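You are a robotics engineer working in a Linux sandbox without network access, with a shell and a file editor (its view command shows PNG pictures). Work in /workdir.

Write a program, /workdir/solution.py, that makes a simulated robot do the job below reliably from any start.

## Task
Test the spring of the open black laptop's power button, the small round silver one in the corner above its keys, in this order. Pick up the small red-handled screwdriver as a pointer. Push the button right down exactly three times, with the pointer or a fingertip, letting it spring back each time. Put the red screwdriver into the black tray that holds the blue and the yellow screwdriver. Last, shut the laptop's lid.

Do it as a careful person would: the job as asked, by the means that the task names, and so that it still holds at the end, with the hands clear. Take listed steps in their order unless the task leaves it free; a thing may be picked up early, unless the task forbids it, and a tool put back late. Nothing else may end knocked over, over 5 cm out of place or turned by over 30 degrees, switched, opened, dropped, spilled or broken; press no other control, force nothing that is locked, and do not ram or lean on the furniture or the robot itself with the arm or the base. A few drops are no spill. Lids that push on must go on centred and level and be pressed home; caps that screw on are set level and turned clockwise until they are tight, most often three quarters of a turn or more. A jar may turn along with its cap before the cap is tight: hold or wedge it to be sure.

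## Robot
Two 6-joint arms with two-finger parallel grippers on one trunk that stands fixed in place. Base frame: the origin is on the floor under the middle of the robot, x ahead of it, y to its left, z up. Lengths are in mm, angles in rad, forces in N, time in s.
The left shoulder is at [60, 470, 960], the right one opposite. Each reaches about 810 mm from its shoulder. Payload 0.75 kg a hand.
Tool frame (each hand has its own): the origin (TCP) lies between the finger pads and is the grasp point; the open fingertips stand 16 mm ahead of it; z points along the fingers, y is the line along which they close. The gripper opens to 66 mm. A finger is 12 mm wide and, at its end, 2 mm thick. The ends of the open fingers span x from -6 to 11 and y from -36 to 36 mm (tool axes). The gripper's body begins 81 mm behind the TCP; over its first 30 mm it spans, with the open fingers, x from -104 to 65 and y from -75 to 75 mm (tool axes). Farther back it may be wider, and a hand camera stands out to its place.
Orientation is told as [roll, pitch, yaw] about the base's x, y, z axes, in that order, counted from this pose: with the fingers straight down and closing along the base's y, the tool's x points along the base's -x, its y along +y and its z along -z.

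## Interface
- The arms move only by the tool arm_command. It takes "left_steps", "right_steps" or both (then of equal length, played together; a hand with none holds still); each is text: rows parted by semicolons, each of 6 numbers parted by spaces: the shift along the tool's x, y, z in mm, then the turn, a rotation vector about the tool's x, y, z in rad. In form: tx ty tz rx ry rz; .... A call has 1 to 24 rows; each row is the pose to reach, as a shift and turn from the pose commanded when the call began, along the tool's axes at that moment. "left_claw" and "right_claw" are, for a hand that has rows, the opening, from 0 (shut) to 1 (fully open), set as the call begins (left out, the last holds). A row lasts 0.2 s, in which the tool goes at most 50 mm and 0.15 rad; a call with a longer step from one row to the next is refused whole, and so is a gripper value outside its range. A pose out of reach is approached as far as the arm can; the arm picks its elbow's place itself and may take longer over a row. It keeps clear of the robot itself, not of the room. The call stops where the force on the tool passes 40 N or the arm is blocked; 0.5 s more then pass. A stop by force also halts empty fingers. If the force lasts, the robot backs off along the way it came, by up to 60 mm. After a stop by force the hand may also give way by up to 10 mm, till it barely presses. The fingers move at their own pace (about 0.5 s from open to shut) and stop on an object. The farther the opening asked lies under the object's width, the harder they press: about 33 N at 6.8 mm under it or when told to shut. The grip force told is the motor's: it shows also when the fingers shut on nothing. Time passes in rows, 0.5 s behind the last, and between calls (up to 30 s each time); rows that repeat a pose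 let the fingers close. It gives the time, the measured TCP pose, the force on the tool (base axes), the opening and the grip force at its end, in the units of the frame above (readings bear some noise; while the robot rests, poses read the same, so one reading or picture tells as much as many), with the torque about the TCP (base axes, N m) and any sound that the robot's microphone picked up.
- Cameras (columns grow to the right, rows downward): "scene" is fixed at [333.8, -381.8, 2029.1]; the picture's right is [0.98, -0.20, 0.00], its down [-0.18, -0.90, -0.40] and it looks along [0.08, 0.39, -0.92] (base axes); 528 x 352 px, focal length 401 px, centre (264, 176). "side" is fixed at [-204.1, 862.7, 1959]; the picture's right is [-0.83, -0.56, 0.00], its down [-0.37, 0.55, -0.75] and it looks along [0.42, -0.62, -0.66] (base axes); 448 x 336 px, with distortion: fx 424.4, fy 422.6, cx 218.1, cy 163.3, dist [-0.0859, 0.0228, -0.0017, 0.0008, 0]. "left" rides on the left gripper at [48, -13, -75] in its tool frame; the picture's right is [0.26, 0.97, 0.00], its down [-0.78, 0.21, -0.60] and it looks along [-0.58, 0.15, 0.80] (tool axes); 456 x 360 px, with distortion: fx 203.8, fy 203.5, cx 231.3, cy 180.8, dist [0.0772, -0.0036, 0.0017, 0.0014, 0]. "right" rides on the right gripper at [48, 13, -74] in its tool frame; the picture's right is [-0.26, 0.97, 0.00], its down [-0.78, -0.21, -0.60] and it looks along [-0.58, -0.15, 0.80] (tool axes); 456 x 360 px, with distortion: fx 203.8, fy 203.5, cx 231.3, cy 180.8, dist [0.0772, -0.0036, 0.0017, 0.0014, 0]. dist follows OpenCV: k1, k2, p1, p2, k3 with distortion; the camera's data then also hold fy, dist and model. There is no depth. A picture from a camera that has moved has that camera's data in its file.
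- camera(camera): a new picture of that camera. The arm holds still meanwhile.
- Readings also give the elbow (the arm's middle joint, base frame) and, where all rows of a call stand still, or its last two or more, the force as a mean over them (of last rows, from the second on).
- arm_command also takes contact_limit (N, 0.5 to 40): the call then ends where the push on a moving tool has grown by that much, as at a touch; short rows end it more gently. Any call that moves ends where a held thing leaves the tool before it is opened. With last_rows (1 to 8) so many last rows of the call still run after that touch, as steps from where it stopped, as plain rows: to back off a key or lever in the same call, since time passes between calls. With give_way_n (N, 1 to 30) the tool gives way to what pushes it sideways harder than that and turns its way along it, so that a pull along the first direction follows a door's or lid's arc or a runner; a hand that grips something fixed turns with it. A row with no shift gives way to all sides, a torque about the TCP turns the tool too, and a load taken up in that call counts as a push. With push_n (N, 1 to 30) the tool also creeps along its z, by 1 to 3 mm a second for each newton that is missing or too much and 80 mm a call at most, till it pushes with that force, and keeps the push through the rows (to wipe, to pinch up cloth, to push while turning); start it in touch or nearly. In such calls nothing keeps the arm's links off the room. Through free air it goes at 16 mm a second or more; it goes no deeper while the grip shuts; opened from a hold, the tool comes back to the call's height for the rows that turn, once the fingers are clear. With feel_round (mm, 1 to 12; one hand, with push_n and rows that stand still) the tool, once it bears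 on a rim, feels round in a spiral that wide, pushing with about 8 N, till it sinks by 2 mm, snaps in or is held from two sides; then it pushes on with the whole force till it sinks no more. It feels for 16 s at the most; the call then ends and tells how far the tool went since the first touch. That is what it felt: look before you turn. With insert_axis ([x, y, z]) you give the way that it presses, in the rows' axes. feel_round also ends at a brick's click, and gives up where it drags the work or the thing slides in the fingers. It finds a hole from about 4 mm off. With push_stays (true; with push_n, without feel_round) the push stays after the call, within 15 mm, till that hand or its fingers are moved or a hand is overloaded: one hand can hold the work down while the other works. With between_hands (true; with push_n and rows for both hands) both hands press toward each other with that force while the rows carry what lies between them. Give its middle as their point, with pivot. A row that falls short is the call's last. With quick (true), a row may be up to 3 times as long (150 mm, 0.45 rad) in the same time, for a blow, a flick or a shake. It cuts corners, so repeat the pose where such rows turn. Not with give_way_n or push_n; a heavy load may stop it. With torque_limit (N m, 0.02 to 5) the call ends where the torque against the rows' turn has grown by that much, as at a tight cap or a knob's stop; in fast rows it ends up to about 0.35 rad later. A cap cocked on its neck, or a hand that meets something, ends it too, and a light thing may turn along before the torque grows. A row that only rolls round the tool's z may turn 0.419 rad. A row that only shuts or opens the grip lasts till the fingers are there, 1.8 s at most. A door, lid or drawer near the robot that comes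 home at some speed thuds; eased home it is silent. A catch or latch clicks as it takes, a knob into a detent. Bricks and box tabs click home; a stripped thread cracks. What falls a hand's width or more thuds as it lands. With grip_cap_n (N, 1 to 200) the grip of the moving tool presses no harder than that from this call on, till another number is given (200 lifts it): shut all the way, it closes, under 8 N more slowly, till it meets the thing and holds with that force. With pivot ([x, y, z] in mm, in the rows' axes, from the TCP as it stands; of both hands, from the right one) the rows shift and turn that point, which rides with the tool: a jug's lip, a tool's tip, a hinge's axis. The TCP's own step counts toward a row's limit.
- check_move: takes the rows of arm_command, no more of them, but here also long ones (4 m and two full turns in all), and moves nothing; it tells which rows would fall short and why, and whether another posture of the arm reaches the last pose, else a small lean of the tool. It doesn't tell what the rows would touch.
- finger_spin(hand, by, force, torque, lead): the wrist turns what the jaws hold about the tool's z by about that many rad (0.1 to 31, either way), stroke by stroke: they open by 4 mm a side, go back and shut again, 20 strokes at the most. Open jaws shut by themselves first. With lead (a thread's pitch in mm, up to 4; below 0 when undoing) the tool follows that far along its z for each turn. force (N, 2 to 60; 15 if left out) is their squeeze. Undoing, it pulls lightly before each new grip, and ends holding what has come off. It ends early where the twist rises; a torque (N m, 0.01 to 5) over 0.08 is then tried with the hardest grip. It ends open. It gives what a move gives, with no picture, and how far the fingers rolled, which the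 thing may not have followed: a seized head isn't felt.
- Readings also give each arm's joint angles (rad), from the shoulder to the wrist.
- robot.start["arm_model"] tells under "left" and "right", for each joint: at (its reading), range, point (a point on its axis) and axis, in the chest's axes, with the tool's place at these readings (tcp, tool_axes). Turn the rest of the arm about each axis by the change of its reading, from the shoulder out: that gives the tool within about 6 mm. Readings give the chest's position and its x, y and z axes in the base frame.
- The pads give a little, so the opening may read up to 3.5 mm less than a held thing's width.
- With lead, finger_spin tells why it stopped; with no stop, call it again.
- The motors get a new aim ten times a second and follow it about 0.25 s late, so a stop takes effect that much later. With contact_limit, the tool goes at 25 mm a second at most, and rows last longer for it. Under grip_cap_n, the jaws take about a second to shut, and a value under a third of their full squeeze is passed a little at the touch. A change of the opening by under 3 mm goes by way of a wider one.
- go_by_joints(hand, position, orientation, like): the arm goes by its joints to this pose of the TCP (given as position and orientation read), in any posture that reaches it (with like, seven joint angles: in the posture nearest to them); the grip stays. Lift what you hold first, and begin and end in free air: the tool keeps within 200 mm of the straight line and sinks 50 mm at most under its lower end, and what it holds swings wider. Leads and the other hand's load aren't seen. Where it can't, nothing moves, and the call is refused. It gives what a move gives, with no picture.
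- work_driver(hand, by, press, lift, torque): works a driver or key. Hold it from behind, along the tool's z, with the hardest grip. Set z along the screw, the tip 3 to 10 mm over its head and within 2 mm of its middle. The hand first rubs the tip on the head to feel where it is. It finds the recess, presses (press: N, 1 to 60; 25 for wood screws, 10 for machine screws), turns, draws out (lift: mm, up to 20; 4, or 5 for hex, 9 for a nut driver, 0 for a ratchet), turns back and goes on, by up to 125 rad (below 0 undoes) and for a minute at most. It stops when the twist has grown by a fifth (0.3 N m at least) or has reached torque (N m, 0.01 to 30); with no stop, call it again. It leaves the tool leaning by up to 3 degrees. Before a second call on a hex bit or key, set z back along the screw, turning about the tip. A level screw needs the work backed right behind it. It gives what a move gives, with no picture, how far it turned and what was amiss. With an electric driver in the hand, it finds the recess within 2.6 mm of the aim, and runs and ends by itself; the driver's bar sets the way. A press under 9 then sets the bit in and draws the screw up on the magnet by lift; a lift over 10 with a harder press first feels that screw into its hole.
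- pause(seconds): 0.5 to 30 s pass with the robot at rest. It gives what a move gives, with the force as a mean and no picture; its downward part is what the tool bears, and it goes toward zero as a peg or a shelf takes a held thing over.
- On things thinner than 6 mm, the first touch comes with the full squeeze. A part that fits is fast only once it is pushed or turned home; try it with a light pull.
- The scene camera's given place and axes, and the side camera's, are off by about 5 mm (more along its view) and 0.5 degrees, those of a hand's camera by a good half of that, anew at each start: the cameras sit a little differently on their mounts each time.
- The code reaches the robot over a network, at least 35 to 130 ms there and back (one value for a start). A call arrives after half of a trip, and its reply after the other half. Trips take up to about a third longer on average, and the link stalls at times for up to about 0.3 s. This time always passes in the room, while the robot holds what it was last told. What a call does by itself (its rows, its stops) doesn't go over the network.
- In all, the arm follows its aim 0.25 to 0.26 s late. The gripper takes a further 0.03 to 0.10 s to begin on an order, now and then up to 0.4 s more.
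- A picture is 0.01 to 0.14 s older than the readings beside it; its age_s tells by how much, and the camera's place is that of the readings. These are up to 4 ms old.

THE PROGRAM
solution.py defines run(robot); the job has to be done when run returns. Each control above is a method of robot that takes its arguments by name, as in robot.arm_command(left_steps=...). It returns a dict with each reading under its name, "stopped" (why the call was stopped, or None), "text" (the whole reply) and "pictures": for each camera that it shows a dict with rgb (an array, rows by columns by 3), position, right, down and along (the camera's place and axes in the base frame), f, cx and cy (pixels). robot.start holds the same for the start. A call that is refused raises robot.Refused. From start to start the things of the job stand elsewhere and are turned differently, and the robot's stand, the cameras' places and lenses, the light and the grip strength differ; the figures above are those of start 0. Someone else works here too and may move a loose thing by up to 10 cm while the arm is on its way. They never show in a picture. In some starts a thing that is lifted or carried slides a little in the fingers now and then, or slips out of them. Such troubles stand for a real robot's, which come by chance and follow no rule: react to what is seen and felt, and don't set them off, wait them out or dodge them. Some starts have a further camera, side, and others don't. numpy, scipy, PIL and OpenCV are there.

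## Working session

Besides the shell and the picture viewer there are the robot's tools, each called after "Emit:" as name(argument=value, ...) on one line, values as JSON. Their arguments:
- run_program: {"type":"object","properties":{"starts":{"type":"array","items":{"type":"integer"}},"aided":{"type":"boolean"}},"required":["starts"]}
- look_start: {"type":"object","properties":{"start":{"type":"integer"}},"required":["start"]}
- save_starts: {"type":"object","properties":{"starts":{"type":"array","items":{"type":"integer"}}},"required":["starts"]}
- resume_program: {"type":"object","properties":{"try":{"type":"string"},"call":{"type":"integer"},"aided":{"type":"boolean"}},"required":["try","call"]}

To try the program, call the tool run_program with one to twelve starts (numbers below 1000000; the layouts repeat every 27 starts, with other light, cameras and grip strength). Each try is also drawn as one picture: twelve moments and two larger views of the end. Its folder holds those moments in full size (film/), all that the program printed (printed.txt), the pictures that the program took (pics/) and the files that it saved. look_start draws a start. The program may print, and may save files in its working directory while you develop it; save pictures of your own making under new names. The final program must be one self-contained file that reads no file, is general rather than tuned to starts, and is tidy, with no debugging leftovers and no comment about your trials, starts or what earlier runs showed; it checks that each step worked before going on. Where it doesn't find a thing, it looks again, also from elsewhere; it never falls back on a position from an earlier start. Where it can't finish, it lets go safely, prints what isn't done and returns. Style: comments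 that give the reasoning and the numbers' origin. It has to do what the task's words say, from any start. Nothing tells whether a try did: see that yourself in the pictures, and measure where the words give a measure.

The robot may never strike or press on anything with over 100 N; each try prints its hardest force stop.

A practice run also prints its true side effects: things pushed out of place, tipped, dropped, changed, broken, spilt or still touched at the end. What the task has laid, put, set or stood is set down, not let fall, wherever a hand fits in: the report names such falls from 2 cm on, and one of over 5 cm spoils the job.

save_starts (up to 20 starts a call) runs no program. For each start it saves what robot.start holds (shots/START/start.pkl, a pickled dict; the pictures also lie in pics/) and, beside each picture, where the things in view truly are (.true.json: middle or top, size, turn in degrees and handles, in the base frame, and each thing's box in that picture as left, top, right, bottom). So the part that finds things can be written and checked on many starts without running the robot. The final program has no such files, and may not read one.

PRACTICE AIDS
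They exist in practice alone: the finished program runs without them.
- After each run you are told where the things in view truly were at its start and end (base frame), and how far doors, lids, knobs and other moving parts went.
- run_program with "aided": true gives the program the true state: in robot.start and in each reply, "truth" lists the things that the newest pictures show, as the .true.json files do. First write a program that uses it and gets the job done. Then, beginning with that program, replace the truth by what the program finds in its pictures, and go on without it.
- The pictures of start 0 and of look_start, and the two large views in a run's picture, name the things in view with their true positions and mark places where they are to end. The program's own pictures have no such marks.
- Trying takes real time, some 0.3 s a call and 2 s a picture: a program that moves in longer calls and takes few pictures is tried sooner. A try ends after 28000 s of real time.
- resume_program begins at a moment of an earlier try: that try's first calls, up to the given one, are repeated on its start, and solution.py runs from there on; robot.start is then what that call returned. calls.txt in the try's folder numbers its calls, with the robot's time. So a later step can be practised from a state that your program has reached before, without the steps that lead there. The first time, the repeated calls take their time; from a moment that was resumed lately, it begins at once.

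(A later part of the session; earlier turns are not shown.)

```bash
cd /workdir; cat src/e_job.py | head -420
```

```text
# ----------------------------------------------------------------------------
# The job
# ----------------------------------------------------------------------------
# The grip lies on the black part of the handle: near enough to the cap for a stiff
# pointer, far enough for the hand to clear the deck.
GRIP_STATION = 35.0
# Openings for the 12.6 mm handle: a roomy one, and one for tight places.
WIDE_GAP, NARROW_GAP = 30.0, 21.0
# The hand camera's place (tool frame), and a way in which neither the fingers nor the
# screwdriver are in its view.
CAMERA, SIGHT = np.array([48.0, 13.0, -74.0]), unit([-0.25, 0.25, 1.0])
PRESSES = 3

# fit: whether the grip will do for the job, or only for fetching the screwdriver.
Grip = namedtuple("Grip", "tool gap fit")


class Job:
    def __init__(self, robot):
        self.link = Link(robot)
        self.right, self.left = Arm(self.link, "right"), Arm(self.link, "left")
        self.fixed_cameras = [name for name in ("scene", "side") if name in robot.start["pictures"]]
        # The things' frames as last seen; the screwdriver's is where it last lay.
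        self.laptop = self.tray = self.driver = None
        self.lid_angle = LID_OPEN
        # The screwdriver's frame in the tool frame, and its place across the tray.
        self.held = self.lane = None
        self.presses, self.stowed, self.shut = 0, False, False

    # -- getting about --------------------------------------------------------
    def clearance(self, tool, gap, held=None):
        """The least distance from the hand, and what it holds, to the laptop and the tray."""
        points = apply(tool, hand_outline(gap))
        if held is not None:
            points = np.vstack([points, apply(tool @ held, driver_outline())])
        if self.laptop is None:
            return points[:, 2].min() - DECK_Z - LID_LENGTH
        return min(laptop_distance(points, self.laptop, self.lid_angle),
                   np.inf if self.tray is None else tray_distance(points, self.tray),
                   points[:, 2].min() - BENCH_Z + 20)

    def travel(self, arm, goal, gap=None):
        """Go to a tool pose by the shortest of a few routes that keeps 30 mm off things."""
        held = self.held if arm.holding else None
        width = max(arm.gap, gap or 0)

        def stopovers(tool):
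            poses = [shifted(tool, up * UP + back * arm.inward(tool))
                     for up, back in ((40, 0), (90, 0), (40, 100), (110, 100), (180, 160))]
            return [[]] + [[arm.solve(p)] for p in poses if arm.reaches(p)]

        def lacking(route):
            tools = [arm.forward(a + share * (b - a)) for a, b in zip(route, route[1:])
                     for share in np.linspace(0, 1, 4 + int(5 * np.abs(b - a).max()))]
            places = np.array([tool[:3, 3] for tool in tools])
            clear = np.array([self.clearance(tool, width, held) for tool in tools])
            way = np.r_[0, np.cumsum(np.linalg.norm(np.diff(places, axis=0), axis=1))]
            # Near either end no more can be asked than the end itself has.
            wanted = np.minimum(30, np.minimum(clear[0] + way / 5, clear[-1] + (way[-1] - way) / 5))
            return (wanted - clear).max() + way[-1] / 100 + len(route) / 2

        for _ in range(3):
            route = min(([arm.joints] + first + last + [arm.solve(goal)]
                         for first in stopovers(arm.tool) for last in stopovers(goal)), key=lacking)
            note("travel", arm.side, len(route), lacking(route), goal[:3, 3])  #dev
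            if arm.follow([q for a, b in zip(route, route[1:]) for q in arm.sweep(a, b)], gap):
                return
        raise Trouble(f"the {arm.side} arm is held up on its way")

    def draw_back(self, arm, distance=60):
        """Take the hand off what it is working on, back along its fingers."""
        arm.lift(8)
        arm.move(arm.within_reach(backed(arm.tool, distance)))

    def park(self, arm):
        self.travel(arm, pose(arm.shoulder + (250, 0, 150), FINGERS_DOWN))

    # -- seeing ---------------------------------------------------------------
    def picture(self, camera):
        reply = self.link.call("camera", camera=camera)
        return View(reply["pictures"][camera], on_hand=camera not in self.fixed_cameras)

    def overviews(self):
        """New pictures from the fixed cameras, without the arms."""
        views = [self.picture(camera) for camera in self.fixed_cameras]
        for view, arm in itertools.product(views, (self.left, self.right)):
            view.hide_arm(arm)
        return views

    def look(self):
        """A new picture from the right hand, without the fingers and what they hold."""
        arm, view = self.right, self.picture("right")
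        if arm.holding:
            self.see_held(view)
            view.hide_driver(arm.tool @ self.held)
        view.hide_fingers(arm.tool, arm.gap)
        return view

    def see_held(self, view):
        """Measure how the screwdriver lies in the fingers; it can slide and swing in them."""
        tool = self.right.tool
        for slide, swing in ((5, 4), (15, 20)):
            frame, score = refine(view, held_model, tool @ self.held, (slide, 2, 3, 0.01, swing, 2),
                                  pivot=apply(inverse(self.held), (0, 0, 5)))
            keep("held", held=self.held, tool=tool, gap=self.right.gap, found=frame, score=score)  #dev
            note("   held", score, apply(inverse(tool), frame[:3, 3]), 57.3 * (inverse(tool) @ frame)[1:3, 0])  #dev
            if score > 0.4:
                self.held = inverse(tool) @ frame
                return
        raise Slipped

    def look_at(self, point):
        """A picture of a point from the right hand, from the nearest place that has room."""
        arm = self.right
        gap, held = (None, self.held) if arm.holding else (FULL_GAP, None)
        bearing = np.arctan2(point[1] - arm.shoulder[1], point[0] - arm.shoulder[0])
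        for distance, dip, veer in itertools.product((300, 380, 460, 560), (75, 60, 45), (0, -25, 25)):
            axes = pointer_axes(bearing + np.radians(veer), np.radians(dip), 0)
            tool = pose(point - axes @ (CAMERA + distance * SIGHT), axes)
            if arm.reaches(tool) and self.clearance(tool, gap or arm.gap, held) > 45:
                note("look_at", point, distance, dip, veer)  #dev
                self.travel(arm, tool, gap)
                break
        return self.look()

    def find(self, thing, last_seen=None):
        """Where a thing is. Failing the fixed cameras, the right hand looks round for it."""
        guess = pose(WORK_MIDDLE - thing.middle) if last_seen is None else last_seen

        def attempts():
            yield self.overviews(), 550 if last_seen is None else 150
            if last_seen is not None:
                yield [self.look_at(apply(guess, thing.middle))], 150
            for point in LOOKOUTS:
                view = self.look_at(np.array(point))
                # The arm itself may have been in the fixed cameras' way.
                yield self.overviews(), 950
                yield [view], 950

        for views, reach in attempts():
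            frame, score = max((search(view, thing, guess, reach) for view in views), key=lambda fit: fit[1])
            note("find", thing.name, score, frame[:3, 3], 57.3 * heading(frame))  #dev
            keep("find", thing=thing.name, found=frame, score=score)  #dev
            if score > thing.enough:
                return flat(*frame[:2, 3], thing.height, heading(frame))
        raise Trouble(f"{thing.name} is nowhere to be seen")

    def locate(self, view, thing, guess, spread):
        """A thing's frame as the right hand sees it close by, or None if it isn't there.

        The hand is turned by some degrees against its reading, so the frame seems turned
        about the hand by as much. Its pose relative to the fingers is right all the same.
        """
        frame, score = refine(view, thing.detail, guess, (spread, spread, 5, 3, 3, 3),
                              pivot=apply(inverse(guess), self.right.tool[:3, 3]))
        keep("locate", thing=thing.name, guess=guess, found=frame, score=score, spread=spread, tool=self.right.tool, gap=self.right.gap, held=self.held if self.right.holding else None)  #dev
        note("   locate", thing.name, score, frame[:3, 3], 57.3 * Rotation.from_matrix(frame[:3, :3]).as_rotvec())  #dev
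        return frame if score > thing.plain else None

    def home_in(self, stages, plan, see):
        """Approach by stages, looking anew at each: the hand's errors shrink with the distance.

        stages: (distance, tolerance) in mm. plan(distance) gives a stage's tool pose and
        opening. see(view, distance) updates what the plan rests on, and is False if the
        thing is gone. Returns whether the hand has arrived.
        """
        arm = self.right

        def off(goal):
            # Measured at both ends of the handle; the height matters least.
            ends = [(35, 0, 0), (-40, 0, 0)]
            return np.linalg.norm((apply(goal, ends) - apply(arm.tool, ends)) * (1, 1, 0.4), axis=1).max()

        for distance, tolerance in stages:
            goal, gap = plan(distance)
            for _ in range(6):
                goal = arm.within_reach(goal)
                if off(goal) > 80 or np.abs(arm.solve(goal) - arm.joints).max() > 0.5:
                    self.travel(arm, goal, gap)
                elif off(goal) > tolerance or goal[2, 3] < arm.tool[2, 3] - 10 or gap and abs(gap - arm.gap) > 2:
                    arm.move(goal, step=10, gap=gap)
                note("homing", distance, state(arm, goal))  #dev
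                if not see(self.look(), distance):
                    return False
                goal, gap = plan(distance)
                note("   off", off(arm.within_reach(goal)))  #dev
                if off(arm.within_reach(goal)) <= tolerance:
                    break
                # Close to things, the hand makes no wide move.
                if distance < 80 and off(goal) > 35:
                    return False
            else:
                return False
        return True

    # -- picking up and laying down -------------------------------------------
    def plan_grip(self):
        """The best grip on the screwdriver where it lies.

        A grip for the job stands nearly upright on the handle. Where that is out of reach
        or has no room, any slanted grip serves to fetch the screwdriver to a better place.
        """
        arm, plans = self.right, []
        upright = itertools.product([GRIP_STATION], (0, 5, -5, 10), (0, 6, -6, 12, -12), (0, 12, -12))
        slanted = itertools.product((20, 45, 75), range(-36, 37, 9), range(-27, 28, 9),
                                    (0, 20, -20, 35, -35, 180, 160, -160, 145, -145))
        for fit, choices in ((True, upright), (False, slanted)):
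            for station, pitch, roll, skew in choices:
                tool = self.driver @ grip_frame(station, *np.radians([pitch, roll, skew]))
                if not (arm.reaches(tool) and arm.reaches(backed(tool, 30))):
                    continue
                askew = min(abs(skew), 180 - abs(skew))
                for gap in (WIDE_GAP, NARROW_GAP) if askew < 15 else [WIDE_GAP]:
                    # Raised a little, for what the screwdriver lies on is no obstacle.
                    clear = self.clearance(shifted(tool, 6 * UP), gap)
                    # Of like grips the one nearest to the hand's present attitude wins.
                    cost = (abs(pitch) / (1 if fit else 3) + abs(roll) + askew / 2 + 2 * (WIDE_GAP - gap)
                            + 5 * max(0, 6 - clear) + 10 * angle_between(tool, arm.tool))
                    if clear > 1 or not fit:
                        plans.append((cost, Grip(tool, gap, fit)))
                        plans[-1] += ((station, pitch, roll, skew, gap, clear),)  #dev
            if plans:
                note("   grip", fit, min(plans, key=lambda plan: plan[0])[2])  #dev
                return min(plans, key=lambda plan: plan[0])[1]
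        raise Trouble("the red screwdriver is out of reach")

    def grasp(self):
        """Home in on the screwdriver and shut the fingers on it. Whether the grip is for the job."""
        arm, grip = self.right, self.plan_grip()

        def plan(distance):
            # From afar the open fingers leave the camera a freer view.
            return backed(grip.tool, distance), FULL_GAP if distance > 60 else grip.gap

        def see(view, distance):
            nonlocal grip
            driver = self.locate(view, DRIVER, self.driver, 4 + 0.1 * distance)
            if driver is None:
                driver, score = search(view, DRIVER, self.driver)
                note("   search", score, driver[:3, 3])  #dev
                if score < DRIVER.enough:
                    return False
            self.driver = levelled(driver, DRIVER.middle)
            if distance > 60 and tray_distance(apply(driver, driver_outline()), self.tray) < 60:
                self.see_tray(view, distance)
            grip = self.plan_grip()
            return True

        if not self.home_in(((100, 20), (30, 8), (12, 3)), plan, see):
            self.draw_back(arm)
            return False
        arm.move(backed(grip.tool, 5), step=5)
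        # The fingers shut while they bear lightly on the bench, so that they take the handle
        # below its middle.
        arm.touch_down(25)
        note("down", state(arm, grip.tool))  #dev
        arm.set_gap(0)
        note("shut", state(arm, grip.tool))  #dev
        if not 9 < arm.gap < 15:
            self.let_go(grip.gap)
            return False
        # The shutting fingers have squared the screwdriver up between their pads.
        x, _, z = apply(inverse(arm.tool), self.driver[:3, 3])
        along = unit(self.driver[:3, 0] @ arm.tool[:3, :3] * (1, 0, 1))
        self.held = pose((x, 0, z), np.column_stack([along, Y_AXIS, np.cross(along, Y_AXIS)]))
        arm.holding = True
        return grip.fit

    def let_go(self, gap):
        """Open the fingers where they are and draw them straight up."""
        arm = self.right
        arm.holding = False
        arm.ease()
        arm.set_gap(gap)
        arm.lift(12)
        arm.move(arm.within_reach(shifted(arm.tool, 55 * UP)))

    def fetch(self):
        """Carry the screwdriver just above the bench to where an upright grip has reach and room."""
        arm = self.right
        arm.lift(6)
        start, choices = arm.tool, []
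        for way, veer in itertools.product(range(30, 260, 15), np.radians(range(-180, 180, 15))):
            shift = way * turn(z=veer) @ arm.inward(start)
            if not arm.reaches(shifted(start, shift)):
                continue
            on_the_way = min(self.clearance(shifted(start, share * shift), arm.gap, self.held)
                             for share in np.arange(25, way, 15) / way)
            ends = apply(shifted(self.driver, shift), driver_outline())
            room = min(tray_distance(ends, self.tray), laptop_distance(ends, self.laptop))
            short = arm.stretch(shifted(self.driver, shift) @ grip_frame(GRIP_STATION)) - REACH
            # A short way that doesn't lead toward the bench's edge is the safest.
            choices.append((2 * max(0, short + 30) + 3 * max(0, 50 - room) + 10 * max(0, 10 - on_the_way)
                            + way / 5 + max(0, -shift[0]) / 10, shift))
        if not choices:
            raise Trouble("the red screwdriver cannot be fetched to a better place")
        shift = min(choices, key=lambda choice: choice[0])[1]
        note("fetch", shift, min(choices, key=lambda choice: choice[0])[0])  #dev
        arm.move(shifted(start, shift), step=10)
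        arm.touch_down(30)
        self.driver = shifted(self.driver, shift)
        self.let_go(WIDE_GAP)

    def pick_up(self):
        arm = self.right
        for _ in range(8):
            self.driver = self.find(DRIVER, self.driver)
            if laptop_distance(apply(self.driver, [DRIVER.middle]), self.laptop) < 0:
                self.driver = shifted(self.driver, (DECK_Z - BENCH_Z) * UP)
            if self.grasp():
                arm.lift(15)
                self.look()
                return
            if arm.holding:
                self.fetch()
        raise Trouble("the red screwdriver could not be picked up")

    def plan_laying(self, place):
        """The tool pose that lays the screwdriver down along a place's x, its middle on the origin.

        It may point either way, and lies as level and is held as upright as the reach allows.
        """
        arm, half, plans = self.right, DRIVER_LENGTH / 2, []
        for yaw, pitch, roll in itertools.product((0, 180), range(-20, 21, 4), range(-20, 21, 10)):
            a, b, c = np.radians([yaw, pitch, roll])
            lain = pose((0, 0, half * abs(np.sin(b))), turn(z=a) @ turn(y=b) @ turn(x=c))
            tool = place @ lain @ pose((-half, 0, 0)) @ inverse(self.held)
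            if arm.reaches(tool) and arm.reaches(shifted(tool, 55 * UP)):
                clear = self.clearance(shifted(tool, 6 * UP), NARROW_GAP)
                cost = 3 * abs(pitch) + abs(roll) + 3 * max(0, 12 - clear) + 10 * angle_between(tool, arm.tool)
                plans.append((cost, tool))
                plans[-1] += ((yaw, pitch, roll, clear),)  #dev
        if not plans:
            raise Trouble("the place for the red screwdriver is out of reach")
        note("   laying", min(plans, key=lambda plan: plan[0])[2])  #dev
        return min(plans, key=lambda plan: plan[0])[1]

    def lower(self, tool):
        """From just above this tool pose, lower the screwdriver till it bears."""
        arm = self.right
        arm.move(shifted(tool, 7 * UP), step=5)
        arm.touch_down(30)
        note("down", state(arm, tool))  #dev

    def put_back(self):
        """Lay the screwdriver down where it was picked up."""
        tool = self.plan_laying(self.driver @ pose((DRIVER_LENGTH / 2, 0, 0)))
        self.travel(self.right, shifted(tool, 55 * UP))
        self.lower(tool)
        self.let_go(NARROW_GAP)

    # -- the button -----------------------------------------------------------
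    def plan_pointer(self, laptop):
        """Tool axes, in the laptop's frame, for pressing with the screwdriver's cap.

        The button lies 16 mm from the lid, so the hand comes in aslant from the front
        right; of the slants within reach it takes the one with the most room.
        """
        arm, plans = self.right, []
        for azimuth, dip, roll in itertools.product(range(40, 91, 5), range(25, 46, 5), range(-50, 21, 10)):
            axes = pointer_axes(*np.radians([azimuth, dip, roll]))
            tool = pointing(laptop[:3, :3] @ axes, self.held, apply(laptop, BUTTON_TOP * UP))
            if all(map(arm.reaches, (shifted(tool, 15 * UP), shifted(tool, -15 * UP),
                                     backed(shifted(tool, 10 * UP), 110)))):
                lean = np.degrees(np.arccos((tool @ self.held)[2, 0]))
                # The steeper the fingers, the better the camera sees the deck.
                plans.append((2 * min(self.pointer_room(tool, laptop), 13) - 0.2 * lean + 0.15 * dip, axes))
                plans[-1] += ((azimuth, dip, roll, self.pointer_room(tool, laptop)),)  #dev
        if not plans:
            raise Trouble("the button is out of reach")
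        note("pointer", max(plans, key=lambda plan: plan[0])[2])  #dev
        return max(plans, key=lambda plan: plan[0])[1]

    def pointer_room(self, tool, laptop):
        """The clearance of all but the screwdriver's cap."""
        hand = apply(tool, hand_outline(self.right.gap))
        shaft = apply(tool @ self.held, driver_outline(25))
        return min(laptop_distance(hand, laptop), tray_distance(hand, self.tray),
                   laptop_distance(shaft, laptop) - 5)

    def press(self, height):
        """One stroke on the button from `height` mm above it. Whether it clicked.

        The button bottoms out with the aim 4 to 6 mm beyond it; from 9 mm on the
        screwdriver would swing in the fingers.
        """
        arm, before = self.right, self.link.clicks
        arm.stroke(arm.held_up() - height - 4, step=6)
        note("   stroke", arm.tool[:3, 3], arm.held_up(), self.link.clicks)  #dev
        for _ in range(4):
            if self.link.clicks == before and arm.held_up() < 7:
                arm.stroke(-4, step=5)
                note("   stroke", arm.tool[:3, 3], arm.held_up(), self.link.clicks)  #dev
        if arm.held_up() < 5:
            arm.stroke(arm.held_up() - 6)
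            note("   top up", arm.tool[:3, 3], arm.held_up(), self.link.clicks)  #dev
        return self.link.clicks > before

    def work_button(self):
        """Bring the cap over the button and press till the count is full, or it is lost from sight."""
        arm, seen = self.right, self.laptop
        axes = self.plan_pointer(seen)
        # Under load the cap skids on by a millimetre or two, so it starts short of the middle.
        aim = np.array([-1.0, -1.2])

        def plan(distance):
            # Right over the button the hand only shifts, it no longer turns.
            attitude = seen[:3, :3] @ axes if distance else arm.tool[:3, :3]
            target = apply(seen, (*aim, BUTTON_TOP + 10 - distance / 8))
            return backed(pointing(attitude, self.held, target), distance), None

        def see(view, distance):
            nonlocal seen
            laptop = self.locate(view, LAPTOP, seen, 3 + 0.08 * distance)
            if laptop is not None:
                seen, self.laptop = laptop, levelled(laptop)
                note("   cap", cap())  #dev
            return laptop is not None
```

```bash
cd /workdir; sed -n 420,600p src/e_job.py; cat src/x_dev.py src/c_room.py
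```

```text
            return laptop is not None

        def cap():
            return apply(inverse(seen), cap_lowest(arm.tool @ self.held)) - BUTTON_TOP * UP

        if not self.home_in([(110, 30)], plan, see):
            return
        axes = self.plan_pointer(seen)
        stages = [(90, 15), (50, 9), (20, 5), (0, 2.5)]
        for _ in range(PRESSES + 3):
            if self.presses >= PRESSES or not self.home_in(stages, plan, see):
                return
            stages = stages[-1:]
            if self.pointer_room(shifted(arm.tool, -cap()[2] * UP), seen) < 2:
                raise Slipped
            before = self.link.clicks
            try:
                if not self.press(cap()[2]) and see(self.look(), 0):
                    aim -= np.clip(0.7 * cap()[:2], -4, 4)
                note("pressed", self.link.clicks, cap())  #dev
                # Left slowly, the button chatters and is pressed again.
                arm.lift(12, step=60)
                note("lifted", self.link.clicks, cap())  #dev
            finally:
                self.presses += self.link.clicks - before

    def test_button(self):
        for _ in range(4):
            self.laptop = self.find(LAPTOP, self.laptop)
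            self.work_button()
            self.draw_back(self.right, 100)
            if self.presses >= PRESSES:
                return
        raise Trouble("the button does not click")

    # -- the tray -------------------------------------------------------------
    def inspect_tray(self):
        """A picture of the whole tray from the empty right hand, and the tray's frame in it."""
        for _ in range(3):
            view = self.look_at(apply(self.tray, TRAY.middle))
            tray, score = search(view, TRAY, self.tray)
            note("inspect", score, tray[:3, 3])  #dev
            keep("inspect", found=tray, score=score)  #dev
            if score > TRAY.enough:
                self.tray = flat(*tray[:2, 3], BENCH_Z, heading(tray))
                return view, tray
            self.tray = self.find(TRAY, self.tray)
        raise Trouble("the hand's camera does not show the tray")

    def see_tray(self, view, distance):
        tray = self.locate(view, TRAY, self.tray, 4 + 0.08 * distance)
        if tray is not None:
            self.tray = levelled(tray, (0, 0, TRAY_HEIGHT / 2))
        return tray is not None

    def inside(self, driver, tray):
        """Whether a screwdriver lies between a tray's walls, with neither end up on the rim."""
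        ends = apply(inverse(tray) @ driver, driver_outline()[[0, -1]])
        note("inside", ends[0], ends[1])  #dev
        return bool(np.all(np.abs(ends[:, :2]) < TRAY_HALF + 3) and np.all(ends[:, 2] < TRAY_HEIGHT - 4))

    def stow(self):
        """Lay the screwdriver into the tray's free lane. Whether it is then seen to lie there."""
        arm = self.right

        def plan(height):
            place = self.tray @ pose((0, self.lane, TRAY_FLOOR + DRIVER_RADIUS))
            return shifted(self.plan_laying(place), height * UP), None

        for _ in range(4):
            # At 55 mm the screwdriver is still above the rim; it has 12 mm to spare at each end.
            if self.home_in(((100, 20), (55, 5), (20, 5)), plan, self.see_tray):
                self.lower(plan(0)[0])
                self.see_tray(self.look(), 0)
                if self.inside(arm.tool @ self.held, self.tray):
                    break
            self.draw_back(arm)
            self.tray = self.find(TRAY, self.tray)
        else:
            raise Trouble("the red screwdriver does not go into the tray")
        self.driver = levelled(arm.tool @ self.held, DRIVER.middle)
        in_tray = inverse(self.tray) @ self.driver
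        self.let_go(NARROW_GAP)
        view, tray = self.inspect_tray()
        driver, score = refine(view, DRIVER.detail, tray @ in_tray, (8, 12, 2, 0.01, 1, 5), pivot=DRIVER.middle)
        note("stowed", score)  #dev
        keep("stowed", found=driver, score=score, tray=tray)  #dev
        return score > DRIVER.plain and self.inside(driver, tray)

    # -- the lid --------------------------------------------------------------
    def hook(self, angle, overlap=40):
        """The left hand's pose for pushing the lid at this angle (degrees) by its left edge.

        The laptop is light and may overhang the bench. So the fingers pull near the lid's
        top, where it takes the least force, and end between the hinge and the laptop's
        middle, where pressing cannot tip it.
        """
        radius = np.interp(angle, (10, 55), (80, 185))
        dip = np.radians(np.interp(angle, (10, 80), (50, 25)))
        lid = lid_frame(self.laptop, np.radians(angle))
        tip = apply(lid, (-radius, DECK_Y[1] - overlap, LID_BACK + 4))
        return backed(pose(tip, self.laptop[:3, :3] @ pointer_axes(-np.pi / 2, dip, 0)), FINGERTIP)

    def shut_lid(self):
        """Push the lid down from behind. Whether it then feels and looks shut."""
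        arm = self.left
        self.travel(arm, self.hook(104, -50), gap=0)
        arm.move(self.hook(104))
        note("behind", state(arm, self.hook(104)))  #dev
        # The last degrees go slowly, so that the lid comes home without a thud.
        angles = np.r_[np.arange(103, 16, -1.0), np.arange(16, -3, -0.35)]
        arm.follow([arm.solve(self.hook(angle)) for angle in angles], touching=True)
        bears = arm.touch_down(25, firm=13, step=3)
        note("closed", bears, state(arm, self.hook(0)))  #dev
        down = bears and abs(arm.tool[2, 3] - self.hook(0)[2, 3]) < 14
        self.draw_back(arm, 120)
        self.lid_angle = 0 if down else LID_OPEN
        self.park(arm)
        keys = max(search(view, LAPTOP, self.laptop, 50)[1] for view in self.overviews())
        note("keys", keys)  #dev
        self.lid_angle = 0 if keys < LAPTOP.enough else LID_OPEN
        return down and keys < LAPTOP.enough

    # -- all of it ------------------------------------------------------------
    def run(self):
        self.laptop = self.find(LAPTOP)
        self.tray = self.find(TRAY)
        self.lane = free_lane(*self.inspect_tray())
        for _ in range(8):
            try:
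                if self.right.holding:
                    self.put_back()
                self.pick_up()
                if self.presses < PRESSES:
                    self.test_button()
                self.stowed = self.stow()
            except Slipped:
                note("SLIPPED", self.right.holding, self.right.tool[:3, 3])  #dev
                self.draw_back(self.right)
            if self.stowed:
                break
        else:
            raise Trouble("the red screwdriver keeps slipping")
        self.park(self.right)
        self.laptop = self.find(LAPTOP, self.laptop)
        self.shut = any(self.shut_lid() for _ in range(3))

    def withdraw(self, refused):
        """Lay down what is held and take both hands away, as far as that can be done."""
        mishaps = contextlib.suppress(Trouble, Slipped, refused)
        for arm in (self.right, self.left):
            with mishaps:
                self.draw_back(arm)
            with mishaps:
                if arm.holding:
                    self.put_back()
            with mishaps:
                self.park(arm)

    def report(self):
        undone = [what for what, done in (
            (f"{PRESSES} presses of the button ({self.presses} were heard)", self.presses == PRESSES),
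            ("the red screwdriver into the tray", self.stowed),
            ("shutting the lid", self.shut)) if not done]
        print("Not done: " + "; ".join(undone) if undone else "All done.")


def run(robot):
    robot = Spy(robot)  #dev
    job = Job(robot)
    try:
        job.run()
    except (Trouble, Slipped, robot.Refused) as trouble:
        print("Stopped:", trouble)
        job.withdraw(robot.Refused)
    except Exception:  #dev
        traceback.print_exc(file=__import__("sys").stdout)  #dev
    job.report()
    pickle.dump(LOG, open("log.pkl", "wb"))  #dev


import pickle, traceback
np.set_printoptions(precision=1, suppress=True, linewidth=200)
LOG = []
def fmt(v):
    if isinstance(v, (float, np.floating)): return "%.2f" % v
    if isinstance(v, tuple): return "(" + " ".join(map(fmt, v)) + ")"
    return str(v)
def note(*a):
    with open("notes.txt", "a") as f: print("[%d]" % (len(LOG) - 1), *map(fmt, a), file=f)
def keep(tag, **data):
    LOG[-1][2].setdefault("kept", []).append((tag, data))
def state(arm, goal):
    r = arm.link.reading
    return "t=%.0f at %s err %s ang %.1f qerr %s bias %s F %s gap %.1f" % (r["clock"], arm.tool[:3, 3], arm.tool[:3, 3] - goal[:3, 3], np.degrees(angle_between(arm.tool, goal)),
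        np.round(1000 * wrap(arm.joints - arm.solve(goal))).astype(int), np.round(1000 * arm.bias).astype(int), r[arm.side + "_force"], arm.gap)
class Spy:
    def __init__(s, robot):
        s.robot, s.start, s.Refused = robot, robot.start, robot.Refused
        LOG.append(("start", {}, dict(robot.start)))
    def __getattr__(s, name):
        def call(**kw):
            o = getattr(s.robot, name)(**kw)
            LOG.append((name, kw, dict(o)))
            extra = [l for l in o["text"].splitlines() if l.startswith("heard") or "reach" in l]
            if o.get("stopped") or extra: note("   !!", o.get("stopped"), extra)
            return o
        return call

# ----------------------------------------------------------------------------
# Clearance between the hand and the things on the bench
# ----------------------------------------------------------------------------
def hand_outline(gap):
    """Points on the hand's outline in the tool frame, taken from pictures of it."""
    points = []
    # Each finger widens from its tip to 27 mm either way and 27 mm thick.
    for share in np.linspace(0, 1, 6):
        depth, width, thick = FINGERTIP - 64 * share, 6 + 21 * share, 2 + 25 * share
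        points += [(x * width, y * (gap / 2 + thick), depth) for x in (-1, 0, 1) for y in (-1, 1)]
    # The fingers' rail, the hand camera, the bracket opposite it, and the wrist.
    points += itertools.product((-27, 22), np.linspace(-77, 77, 7), (-76, -100))
    points += itertools.product((45, 65), (-24, 0, 24), (-70, -92))
    points += itertools.product((-60, -90, -116), (-24, 24), (-97, -135))
    points += itertools.product((-38, 38), (-38, 38), (-140, -180, -225))
    return np.array(points, float)


def driver_outline(first=0.0):
    """Points along the screwdriver's axis in its own frame."""
    return np.outer(np.linspace(first, DRIVER_LENGTH, 10), (1, 0, 0))


def box_distance(points, frame, low, high):
    local = apply(inverse(frame), points)
    beyond = np.maximum(np.subtract(low, local), local - np.asarray(high))
    return (np.linalg.norm(np.maximum(beyond, 0), axis=1) + np.minimum(beyond.max(axis=1), 0)).min()


def lid_frame(laptop, angle):
    """Origin on the hinge, -x out along the lid, z out of the lid's back."""
    return laptop @ pose(HINGE, turn(y=angle))


def laptop_distance(points, laptop, lid_angle=LID_OPEN):
    base = box_distance(points, laptop, (DECK_X[0], DECK_Y[0], -25), (DECK_X[1], DECK_Y[1], 0))
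    lid = box_distance(points, lid_frame(laptop, lid_angle),
                       (-LID_LENGTH, DECK_Y[0], LID_FRONT), (0, DECK_Y[1], LID_BACK))
    return min(base, lid)


def tray_distance(points, tray):
    """Distance to the tray's walls, taken 5 mm higher for scraps that lie on the rim."""
    (x, y), top = TRAY_HALF, TRAY_HEIGHT + 5
    walls = [((-x, -y, 0), (x, -y + TRAY_WALL, top)), ((-x, y - TRAY_WALL, 0), (x, y, top)),
             ((-x, -y, 0), (-x + TRAY_WALL, y, top)), ((x - TRAY_WALL, -y, 0), (x, y, top))]
    return min(box_distance(points, tray, low, high) for low, high in walls)


def grip_frame(station, pitch=0.0, roll=0.0, skew=0.0):
    """The tool's pose in the frame of a lying screwdriver, for a grip `station` mm from the cap.

    Without skew the cap is on the hand camera's side. The shut fingers' lowest corner
    (6 mm along, 8 mm across) is on the bench.
    """
    axes = turn(z=skew) @ turn(x=roll) @ turn(y=pitch) @ FINGERS_DOWN
    depth = (DRIVER_RADIUS - 6 * abs(axes[2, 0]) - 8 * abs(axes[2, 1])) / -axes[2, 2]
    return pose((station, 0, 0), axes) @ pose((0, 0, depth - FINGERTIP))


def cap_lowest(driver):
    """The lowest point of the cap's rim: what touches the button."""
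    axis = driver[:3, 0]
    return driver[:3, 3] - (DRIVER_RADIUS - 0.5) * unit(UP - axis * axis[2])


def pointer_axes(azimuth, dip, roll):
    """Tool axes for fingers that point `dip` below level, cap side down, rolled about themselves."""
    return turn(z=azimuth) @ turn(y=dip - np.pi / 2) @ FINGERS_DOWN @ turn(z=roll)


def pointing(axes, held, target):
    """The tool pose with these axes that puts the cap of the held screwdriver on the target."""
    return pose(target - cap_lowest(pose(axes=axes) @ held), axes)
```

```bash
cd /workdir; cat src/d_view.py src/d2_models.py
```

```text
# ----------------------------------------------------------------------------
# Pictures
# ----------------------------------------------------------------------------
# Corners of a finger's two convex parts, in the tool frame with y counted from its pad.
FINGER_PARTS = (
    ((5, 1, 15), (-5, 1, 15), (5, 2, 15), (21, 6, -44), (21, 22, -44), (-27, 7, -44),
     (-27, 27, -44), (-27, 8, -66)),
    ((22, 8, -44), (23, 30, -44), (25, 25, -52), (16, 42, -56), (10, 45, -60), (-27, 27, -44),
     (-27, 8, -70), (20, 6, -70), (-27, 60, -70)))


class View:
    """A picture, its camera and the colour measures that the models are matched against."""

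    def __init__(self, picture, on_hand=False):
        self.on_hand = on_hand
        axes = np.transpose([picture[key] for key in ("right", "down", "along")])
        self.frame = pose(picture["position"], axes)
        self.place = self.frame[:3, 3]
        self.focal = (picture["f"], picture.get("fy", picture["f"]))
        self.centre = (picture["cx"], picture["cy"])
        self.dist = [float(k) for k in picture.get("dist", np.zeros(5))]
        rgb = np.asarray(picture["rgb"], np.float32)
        r, g, b = np.moveaxis(rgb, 2, 0)
        # "red" is weighted so that the wooden bench reads about 0 under any colour cast.
        # "pale" is high for silver and white, and low for wood, colours and black.
        self.measures = {"light": (r + g + b) / 3, "red": r - g - 0.7 * np.maximum(g - b, 0),
                         "pale": 1.5 * rgb.min(axis=2) - 0.5 * rgb.max(axis=2),
                         "blue": b - r, "yellow": g - b}
        self.hidden = np.zeros(r.shape, np.uint8)
        self.blurred = {}

    def pixels(self, poses, points):
        """Columns and rows (poses x points) of a model's points; -99 outside the lens' field."""
        to_camera = (inverse(self.frame) @ poses).astype(np.float32)
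        points = np.column_stack([points, np.ones(len(points))]).astype(np.float32).T
        depth = np.maximum(to_camera[:, 2] @ points, 1e-3)
        x, y = to_camera[:, 0] @ points / depth, to_camera[:, 1] @ points / depth
        square = np.minimum(x * x + y * y, 9)
        k1, k2, p1, p2, k3 = self.dist
        gain = 1 + square * (k1 + square * (k2 + square * k3)) + 2 * (p1 * y + p2 * x)
        column = self.focal[0] * (x * gain + p2 * square) + self.centre[0]
        row = self.focal[1] * (y * gain + p1 * square) + self.centre[1]
        column[square >= 9] = -99
        return column, row

    def pixel_size(self, point):
        """The width (mm) that one pixel covers at a point."""
        return np.linalg.norm(point - self.place) / self.focal[0]

    def shows(self, point, margin):
        """Whether any of the bench within `margin` of a point is in the picture."""
        spots = [(x, y, 0) for x in (-margin, 0, margin) for y in (-margin, 0, margin)]
        return not np.isnan(self.sample("light", 0.7, pose(point)[None], spots)).all()

    def sample(self, measure, blur, poses, points):
        """A measure at a model's points (poses x points); NaN where the picture lacks them."""
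        if (measure, blur) not in self.blurred:
            image = cv2.GaussianBlur(self.measures[measure], (0, 0), blur)
            self.blurred[measure, blur] = np.where(self.hidden, np.float32(np.nan), image)
        return cv2.remap(self.blurred[measure, blur], *self.pixels(poses, points), cv2.INTER_LINEAR,
                         borderMode=cv2.BORDER_CONSTANT, borderValue=np.nan)

    def hide(self, frame, points, margin=3):
        """Leave out what lies within the outline of these points."""
        corners = np.vstack(self.pixels(frame[None], points)).T
        corners = corners[corners[:, 0] != -99].round().astype(np.int32)
        if len(corners) > 2:
            hull = cv2.convexHull(corners)
            cv2.fillConvexPoly(self.hidden, hull, 1)
            cv2.polylines(self.hidden, [hull], True, 1, 2 * margin)
            self.blurred.clear()

    def hide_fingers(self, tool, gap):
        for side, part in itertools.product((-1, 1), FINGER_PARTS):
            self.hide(tool, np.add(part, (0, gap / 2, 0)) * (1, side, 1))

    def hide_driver(self, driver):
        for first, last, radius in ((0, NOSE_END, DRIVER_RADIUS), (NOSE_END, DRIVER_LENGTH, 2)):
            self.hide(driver, [(x, radius * np.cos(a), radius * np.sin(a))
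                               for x in (first, last) for a in np.arange(12) * np.pi / 6])

    def hide_arm(self, arm):
        tool = arm.tool
        joints = [arm.shoulder, np.array(arm.link.reading[arm.side + "_elbow"]),
                  backed(tool, HAND)[:3, 3], backed(tool, 60)[:3, 3]]
        cube = 40 * np.array(list(itertools.product((-1, 1), repeat=3)))
        for a, b in zip(joints, joints[1:]):
            self.hide(pose(), np.vstack([a + cube, b + cube]), 1)
        self.hide(tool, hand_outline(arm.gap), 1)


class Cues:
    """What a thing should look like from one place: pairs of points that differ in a measure.

    `grain` is the coarseness in pixels: a coarse model is found from farther off, a fine
    one is more exact.
    """

    def __init__(self, view, model, frame, grain):
        self.view, self.blur, self.pairs = view, 0.7 * grain, []
        self.eye = apply(inverse(frame), view.place)
        self.step = grain / view.focal[0]
        model(self)

    def add(self, weight, measure, contrast, high, low, choices=1):
        """The measure is higher at `high` than at `low`; by `contrast`, it counts half.

        With several `choices`, the points fall into so many groups, of which the best counts.
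        """
        self.pairs.append((weight, measure, contrast, high, low, choices))

    def edge(self, weight, measure, contrast, points, along, rising, choices=1):
        """An edge through points, running `along`; the measure is higher on the `rising` side."""
        rays = points - self.eye
        across = unit(np.cross(along, rays))
        across *= np.sign(np.sum(across * rising, axis=1, keepdims=True))
        across *= self.step * np.linalg.norm(rays, axis=1, keepdims=True)
        self.add(weight, measure, contrast, points + across, points - across, choices)

    def agreement(self, pair, poses):
        """How well (-1 to 1) a cue holds, by pose and choice; what isn't seen counts 0."""
        _, measure, contrast, high, low, choices = pair
        values = self.view.sample(measure, self.blur, poses, np.vstack([high, low]))
        rise = np.nan_to_num(values[:, :len(high)] - values[:, len(high):])
        return (rise / (np.abs(rise) + contrast)).reshape(len(poses), choices, -1).mean(axis=2)

    def parts(self, poses):  #dev
        return np.array([self.agreement(pair, poses).max(axis=1) for pair in self.pairs])  #dev

    def score(self, poses):
        total = sum(pair[0] * self.agreement(pair, poses).max(axis=1) for pair in self.pairs)
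        return total / sum(pair[0] for pair in self.pairs)


def refine(view, model, guess, spread, grains=(4, 2, 1), pivot=(0, 0, 0)):
    """The pose near a guess at which a model fits the picture best, and its score.

    `spread` is the guess' uncertainty along and about its own axes (mm, degrees). The search
    is a differential evolution, which gets over the false fits of repeating patterns.
    """
    random = np.random.default_rng(0)
    scale = np.array(spread) * np.repeat((1, np.pi / 180), 3)

    def poses(steps):
        moves = np.tile(np.eye(4), (len(steps), 1, 1))
        moves[:, :3, :3] = Rotation.from_rotvec(steps[:, 3:] * scale[3:]).as_matrix()
        moves[:, :3, 3] = steps[:, :3] * scale[:3] + pivot - moves[:, :3, :3] @ pivot
        return guess @ moves

    def merit(steps):
        return cues.score(poses(steps)) / (1 + 0.008 * np.sum(steps**2, axis=1))

    size, best = 80, guess
    steps = 1.2 * random.normal(size=(4000, 6))
    for grain in grains:
        cues = Cues(view, model, best, grain)
        merits = merit(steps)
        order = np.argsort(-merits)[:size]
        steps, merits = steps[order], merits[order]
        for _ in range(40):
            leaders = np.argsort(-merits)[random.integers(size // 5, size=size)]
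            a, b = random.integers(size, size=(2, size))
            trials = steps + random.uniform(0.4, 1, (size, 1)) * (steps[leaders] - steps + steps[a] - steps[b])
            gained = merit(trials)
            better = gained > merits
            steps[better], merits[better] = trials[better], gained[better]
        best = poses(steps[[merits.argmax()]])[0]
        # A scatter round the survivors lets the next, finer model move on.
        steps = np.vstack([steps, np.repeat(steps, 10, axis=0) + 0.15 * random.normal(size=(10 * size, 6))])
        steps = steps[np.r_[merits.argmax(), size:len(steps)]]
    return best, cues.score(best[None])[0]


def search(view, thing, guess, reach=150):
    """The best fit of a level thing whose middle is within `reach` of a guess, and its score."""
    # A hand camera may be tilted by some degrees against its reading, so that things seem
    # to lie higher or lower than they do. A fixed one is off by half a degree.
    tilt, rises = (3, (-18, 0, 18)) if view.on_hand else (0.5, (0,))
    lattice = np.arange(-50, 50, thing.step) + thing.step / 2
    shifts = np.array([pose((x, y, z)) for x in lattice for y in lattice for z in rises])
    tiles = np.arange(50 - reach, reach, 100)
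    finds = []
    # Tile by tile, since a thing looks different from near by and from far off.
    for shift in itertools.product(tiles, tiles, [0]):
        middle = apply(guess, thing.middle) * (1, 1, 0) + thing.height * UP + shift
        if np.any(np.abs(middle - WORK_MIDDLE) > WORK_HALF) or not view.shows(middle, margin=50):
            continue
        grain = max(1, round(0.8 * thing.step / view.pixel_size(middle)))
        best = []
        for yaw in heading(guess) + np.radians(thing.yaws):
            centred = flat(*middle, yaw) @ inverse(pose(thing.middle))
            scores = Cues(view, thing.model, centred, grain).score(shifts @ centred)
            best.append((scores.max(), shifts[scores.argmax()] @ centred, grain))
        finds.append(max(best, key=lambda find: find[0]))
    finds.sort(key=lambda find: -find[0])
    fits = [refine(view, thing.model, frame, (thing.step, thing.step, 3 * tilt, tilt, tilt, 5),
                   (grain, (grain + 1) / 2, 1), thing.middle) for _, frame, grain in finds[:4]]
    return max(fits, key=lambda fit: fit[1], default=(guess, 0))


# ----------------------------------------------------------------------------
# What the things look like
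# ----------------------------------------------------------------------------
def driver_model(cues, held=False):
    """A silver cap, a black grip, a red band and a bright shaft."""
    facing = unit(cues.eye * (0, 1, 1))
    side = np.cross(X_AXIS, facing)

    def flanks(first, last, radius, sign=1):
        outward = np.repeat([side, -side], 8, axis=0)
        stations = np.tile(np.linspace(first, last, 8), 2)
        return np.outer(stations, X_AXIS) + radius * outward, X_AXIS, -sign * outward

    def ring(station, radius, sign=1):
        angles = np.linspace(-0.9, 0.9, 7)
        outward = np.outer(np.cos(angles), facing) + np.outer(np.sin(angles), side)
        return station * X_AXIS + radius * outward, np.cross(X_AXIS, outward), sign * X_AXIS

    cues.edge(3, "red", 25, *flanks(BAND_START + 3, BAND_END - 5, DRIVER_RADIUS))
    cues.edge(1, "red", 25, *ring(BAND_START, DRIVER_RADIUS))
    cues.edge(1, "red", 25, *ring(BAND_END, DRIVER_RADIUS, -1))
    cues.edge(1, "light", 30, *ring(CAP_END, DRIVER_RADIUS, -1))
    cues.edge(3 if held else 1, "pale", 20, *flanks(2, CAP_END - 1, CAP_RADIUS))
    grip = flanks(CAP_END + 3, BAND_START - 3, DRIVER_RADIUS, -1)
    shaft = flanks(NOSE_END + 6, DRIVER_LENGTH - 10, SHAFT_RADIUS)
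    if held:
        cues.edge(1, "pale", 20, *shaft)
        cues.edge(1, "pale", 20, *ring(DRIVER_LENGTH - 2, 0.3, -1))
    else:
        # On wood the black grip stands out, on black the shaft.
        cues.edge(2, "light", 30, np.vstack([grip[0], shaft[0]]), X_AXIS, np.vstack([grip[2], shaft[2]]), 2)


def held_model(cues):
    driver_model(cues, held=True)


def box_edges(eye, frame, low, high, wanted):
    """Points on some edges of a box, with the edges' directions and the ways out from them.

    `wanted` picks an edge by its way out and by how many of its two faces the eye sees.
    """
    eye, bounds, found = apply(inverse(frame), eye), np.array([low, high], float), []
    for run, (a, b) in enumerate(((1, 2), (0, 2), (0, 1))):
        for i, j in itertools.product((0, 1), repeat=2):
            point, out = bounds[0] + 3, np.zeros(3)
            point[[a, b]], out[[a, b]] = (bounds[i, a], bounds[j, b]), (2 * i - 1, 2 * j - 1)
            while wanted(out, np.sum(out * (eye - point) > 0)) and point[run] < high[run] - 2:
                found.append((point.copy(), np.eye(3)[run], out))
                # About evenly spaced in the picture.
                point[run] += min(14, 0.04 * np.linalg.norm(point - eye))
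    points, along, outward = np.transpose(found, (1, 0, 2)) @ frame[:3, :3].T
    return points + frame[:3, 3], along, outward


def on_outline(_, faces):
    return faces == 1


def walls_model(cues):
    """A black box on the wooden bench; its rim is grey, and lighter than the walls inside."""
    outer = (*-TRAY_HALF, 0), (*TRAY_HALF, TRAY_HEIGHT)
    inner = (*TRAY_WALL - TRAY_HALF, 0), (*TRAY_HALF - TRAY_WALL, TRAY_HEIGHT)
    cues.edge(2, "light", 30, *box_edges(cues.eye, pose(), *outer, on_outline))
    points, along, outward = box_edges(cues.eye, pose(), *outer, lambda out, _: out[2] > 0)
    cues.edge(1, "yellow", 10, points, along, outward * (1, 1, 0))
    points, along, outward = box_edges(cues.eye, pose(), *inner, lambda out, faces: out[2] > 0 and faces == 1)
    cues.edge(1, "light", 15, points, along, outward * (1, 1, 0))


def tray_model(cues):
    walls_model(cues)
    bands_model(cues)


LANES = np.arange(-45.0, 46, 3)


def bands_model(cues):
    """A blue and a yellow band, each in some lane along the tray's floor."""
    middles = np.array([(x, y, TRAY_FLOOR + DRIVER_RADIUS) for y in LANES for x in (-14, -14, 0, 0, 14, 14)])
    beside = middles + np.tile([(0, 13, 0), (0, -13, 0)], (len(middles) // 2, 1))
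    for colour in ("blue", "yellow"):
        cues.add(1, colour, 20, middles, beside, len(LANES))


def free_lane(view, tray):
    """Where across the tray the fingers have the most room between its walls and contents."""
    cues = Cues(view, bands_model, tray, 2)
    taken = [LANES[cues.agreement(pair, tray[None]).argmax()] for pair in cues.pairs]
    # The fingers widen upward: at the rim's height they need 12 mm more than at the floor.
    room = [np.abs(LANES - lane) - DRIVER_RADIUS for lane in taken]
    room.append(TRAY_HALF[1] - TRAY_WALL - 12 - np.abs(LANES))
    note("lanes", taken)  #dev
    return LANES[np.min(room, axis=0).argmax()]


# The keys' letters, row by row from the right; "-" and "'" lie off the lattice.
LETTERS = np.delete([(-20.2 - 19.15 * row, 34.3 + KEY_PITCH * column - 5.05 * row, 1.2)
                     for row in range(4) for column in range(2 * (row == 3), 12)], [1, 25], axis=0)


def letters_model(cues):
    """White letters on black keys."""
    marks = LETTERS
    if cues.step * np.linalg.norm(cues.eye) < 1.5:
        # Where a letter covers many pixels it takes several probes; near ones count double.
        near = np.vstack([LETTERS, LETTERS[LETTERS[:, 1] < 100]])
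        marks = np.vstack([near + (x, y, 0) for x in (-2.7, 0, 2.7) for y in (-1, 1)])
    for axis in (X_AXIS, Y_AXIS):
        between = axis * KEY_PITCH / 2
        cues.add(1, "light", 40, np.vstack([marks, marks]), np.vstack([marks + between, marks - between]))


def keys_model(cues):
    """The letters, and beside them the round button, lighter than the deck."""
    letters_model(cues)
    angles = np.arange(24) * np.pi / 12
    outward = np.column_stack([np.cos(angles), np.sin(angles), 0 * angles])
    rim = BUTTON_RADIUS * outward + np.outer(np.where(outward @ cues.eye < 0, 1.8, 0.7), UP)
    cues.edge(0.5, "light", 10, rim, np.cross(UP, outward), -outward)
    cues.edge(0.5, "yellow", 6, rim, np.cross(UP, outward), -outward)


def laptop_model(cues):
    """For finding the laptop from afar: the letters, and the screen behind them."""
    letters_model(cues)
    cues.edge(0.7, "light", 30, *box_edges(cues.eye, lid_frame(pose(), LID_OPEN), *LID_BOX, on_outline))


LID_BOX = (-LID_LENGTH, DECK_Y[0], LID_FRONT), (0, DECK_Y[1], LID_BACK)

# model, enough: what is searched for, and the score that tells it from look-alikes.
# detail, plain: the same for a close look, in which much of the thing may be hidden.
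# middle, height, yaws, step: the point that is searched for, and the search's lattice.
Thing = namedtuple("Thing", "name model enough detail plain middle height yaws step")
DRIVER = Thing("the red screwdriver", driver_model, 0.52, driver_model, 0.4,
               (45, 0, 0), BENCH_Z + DRIVER_RADIUS, range(0, 360, 12), 6.25)
TRAY = Thing("the tray", tray_model, 0.48, walls_model, 0.16,
             (0, 0, 0), BENCH_Z, range(-90, 90, 10), 10)
LAPTOP = Thing("the laptop", laptop_model, 0.4, keys_model, 0.22,
               (-50, 123, 0), DECK_Z, range(-39, 40, 3), 5)
# The part of the bench that the right arm can work on, and spots to look at in a search.
WORK_MIDDLE, WORK_HALF = np.array([550, -150, BENCH_Z]), np.array([260, 560, 100])
LOOKOUTS = [(x, y, BENCH_Z) for x, y in ((470, -250), (450, 50), (500, -500), (650, -300))]
```

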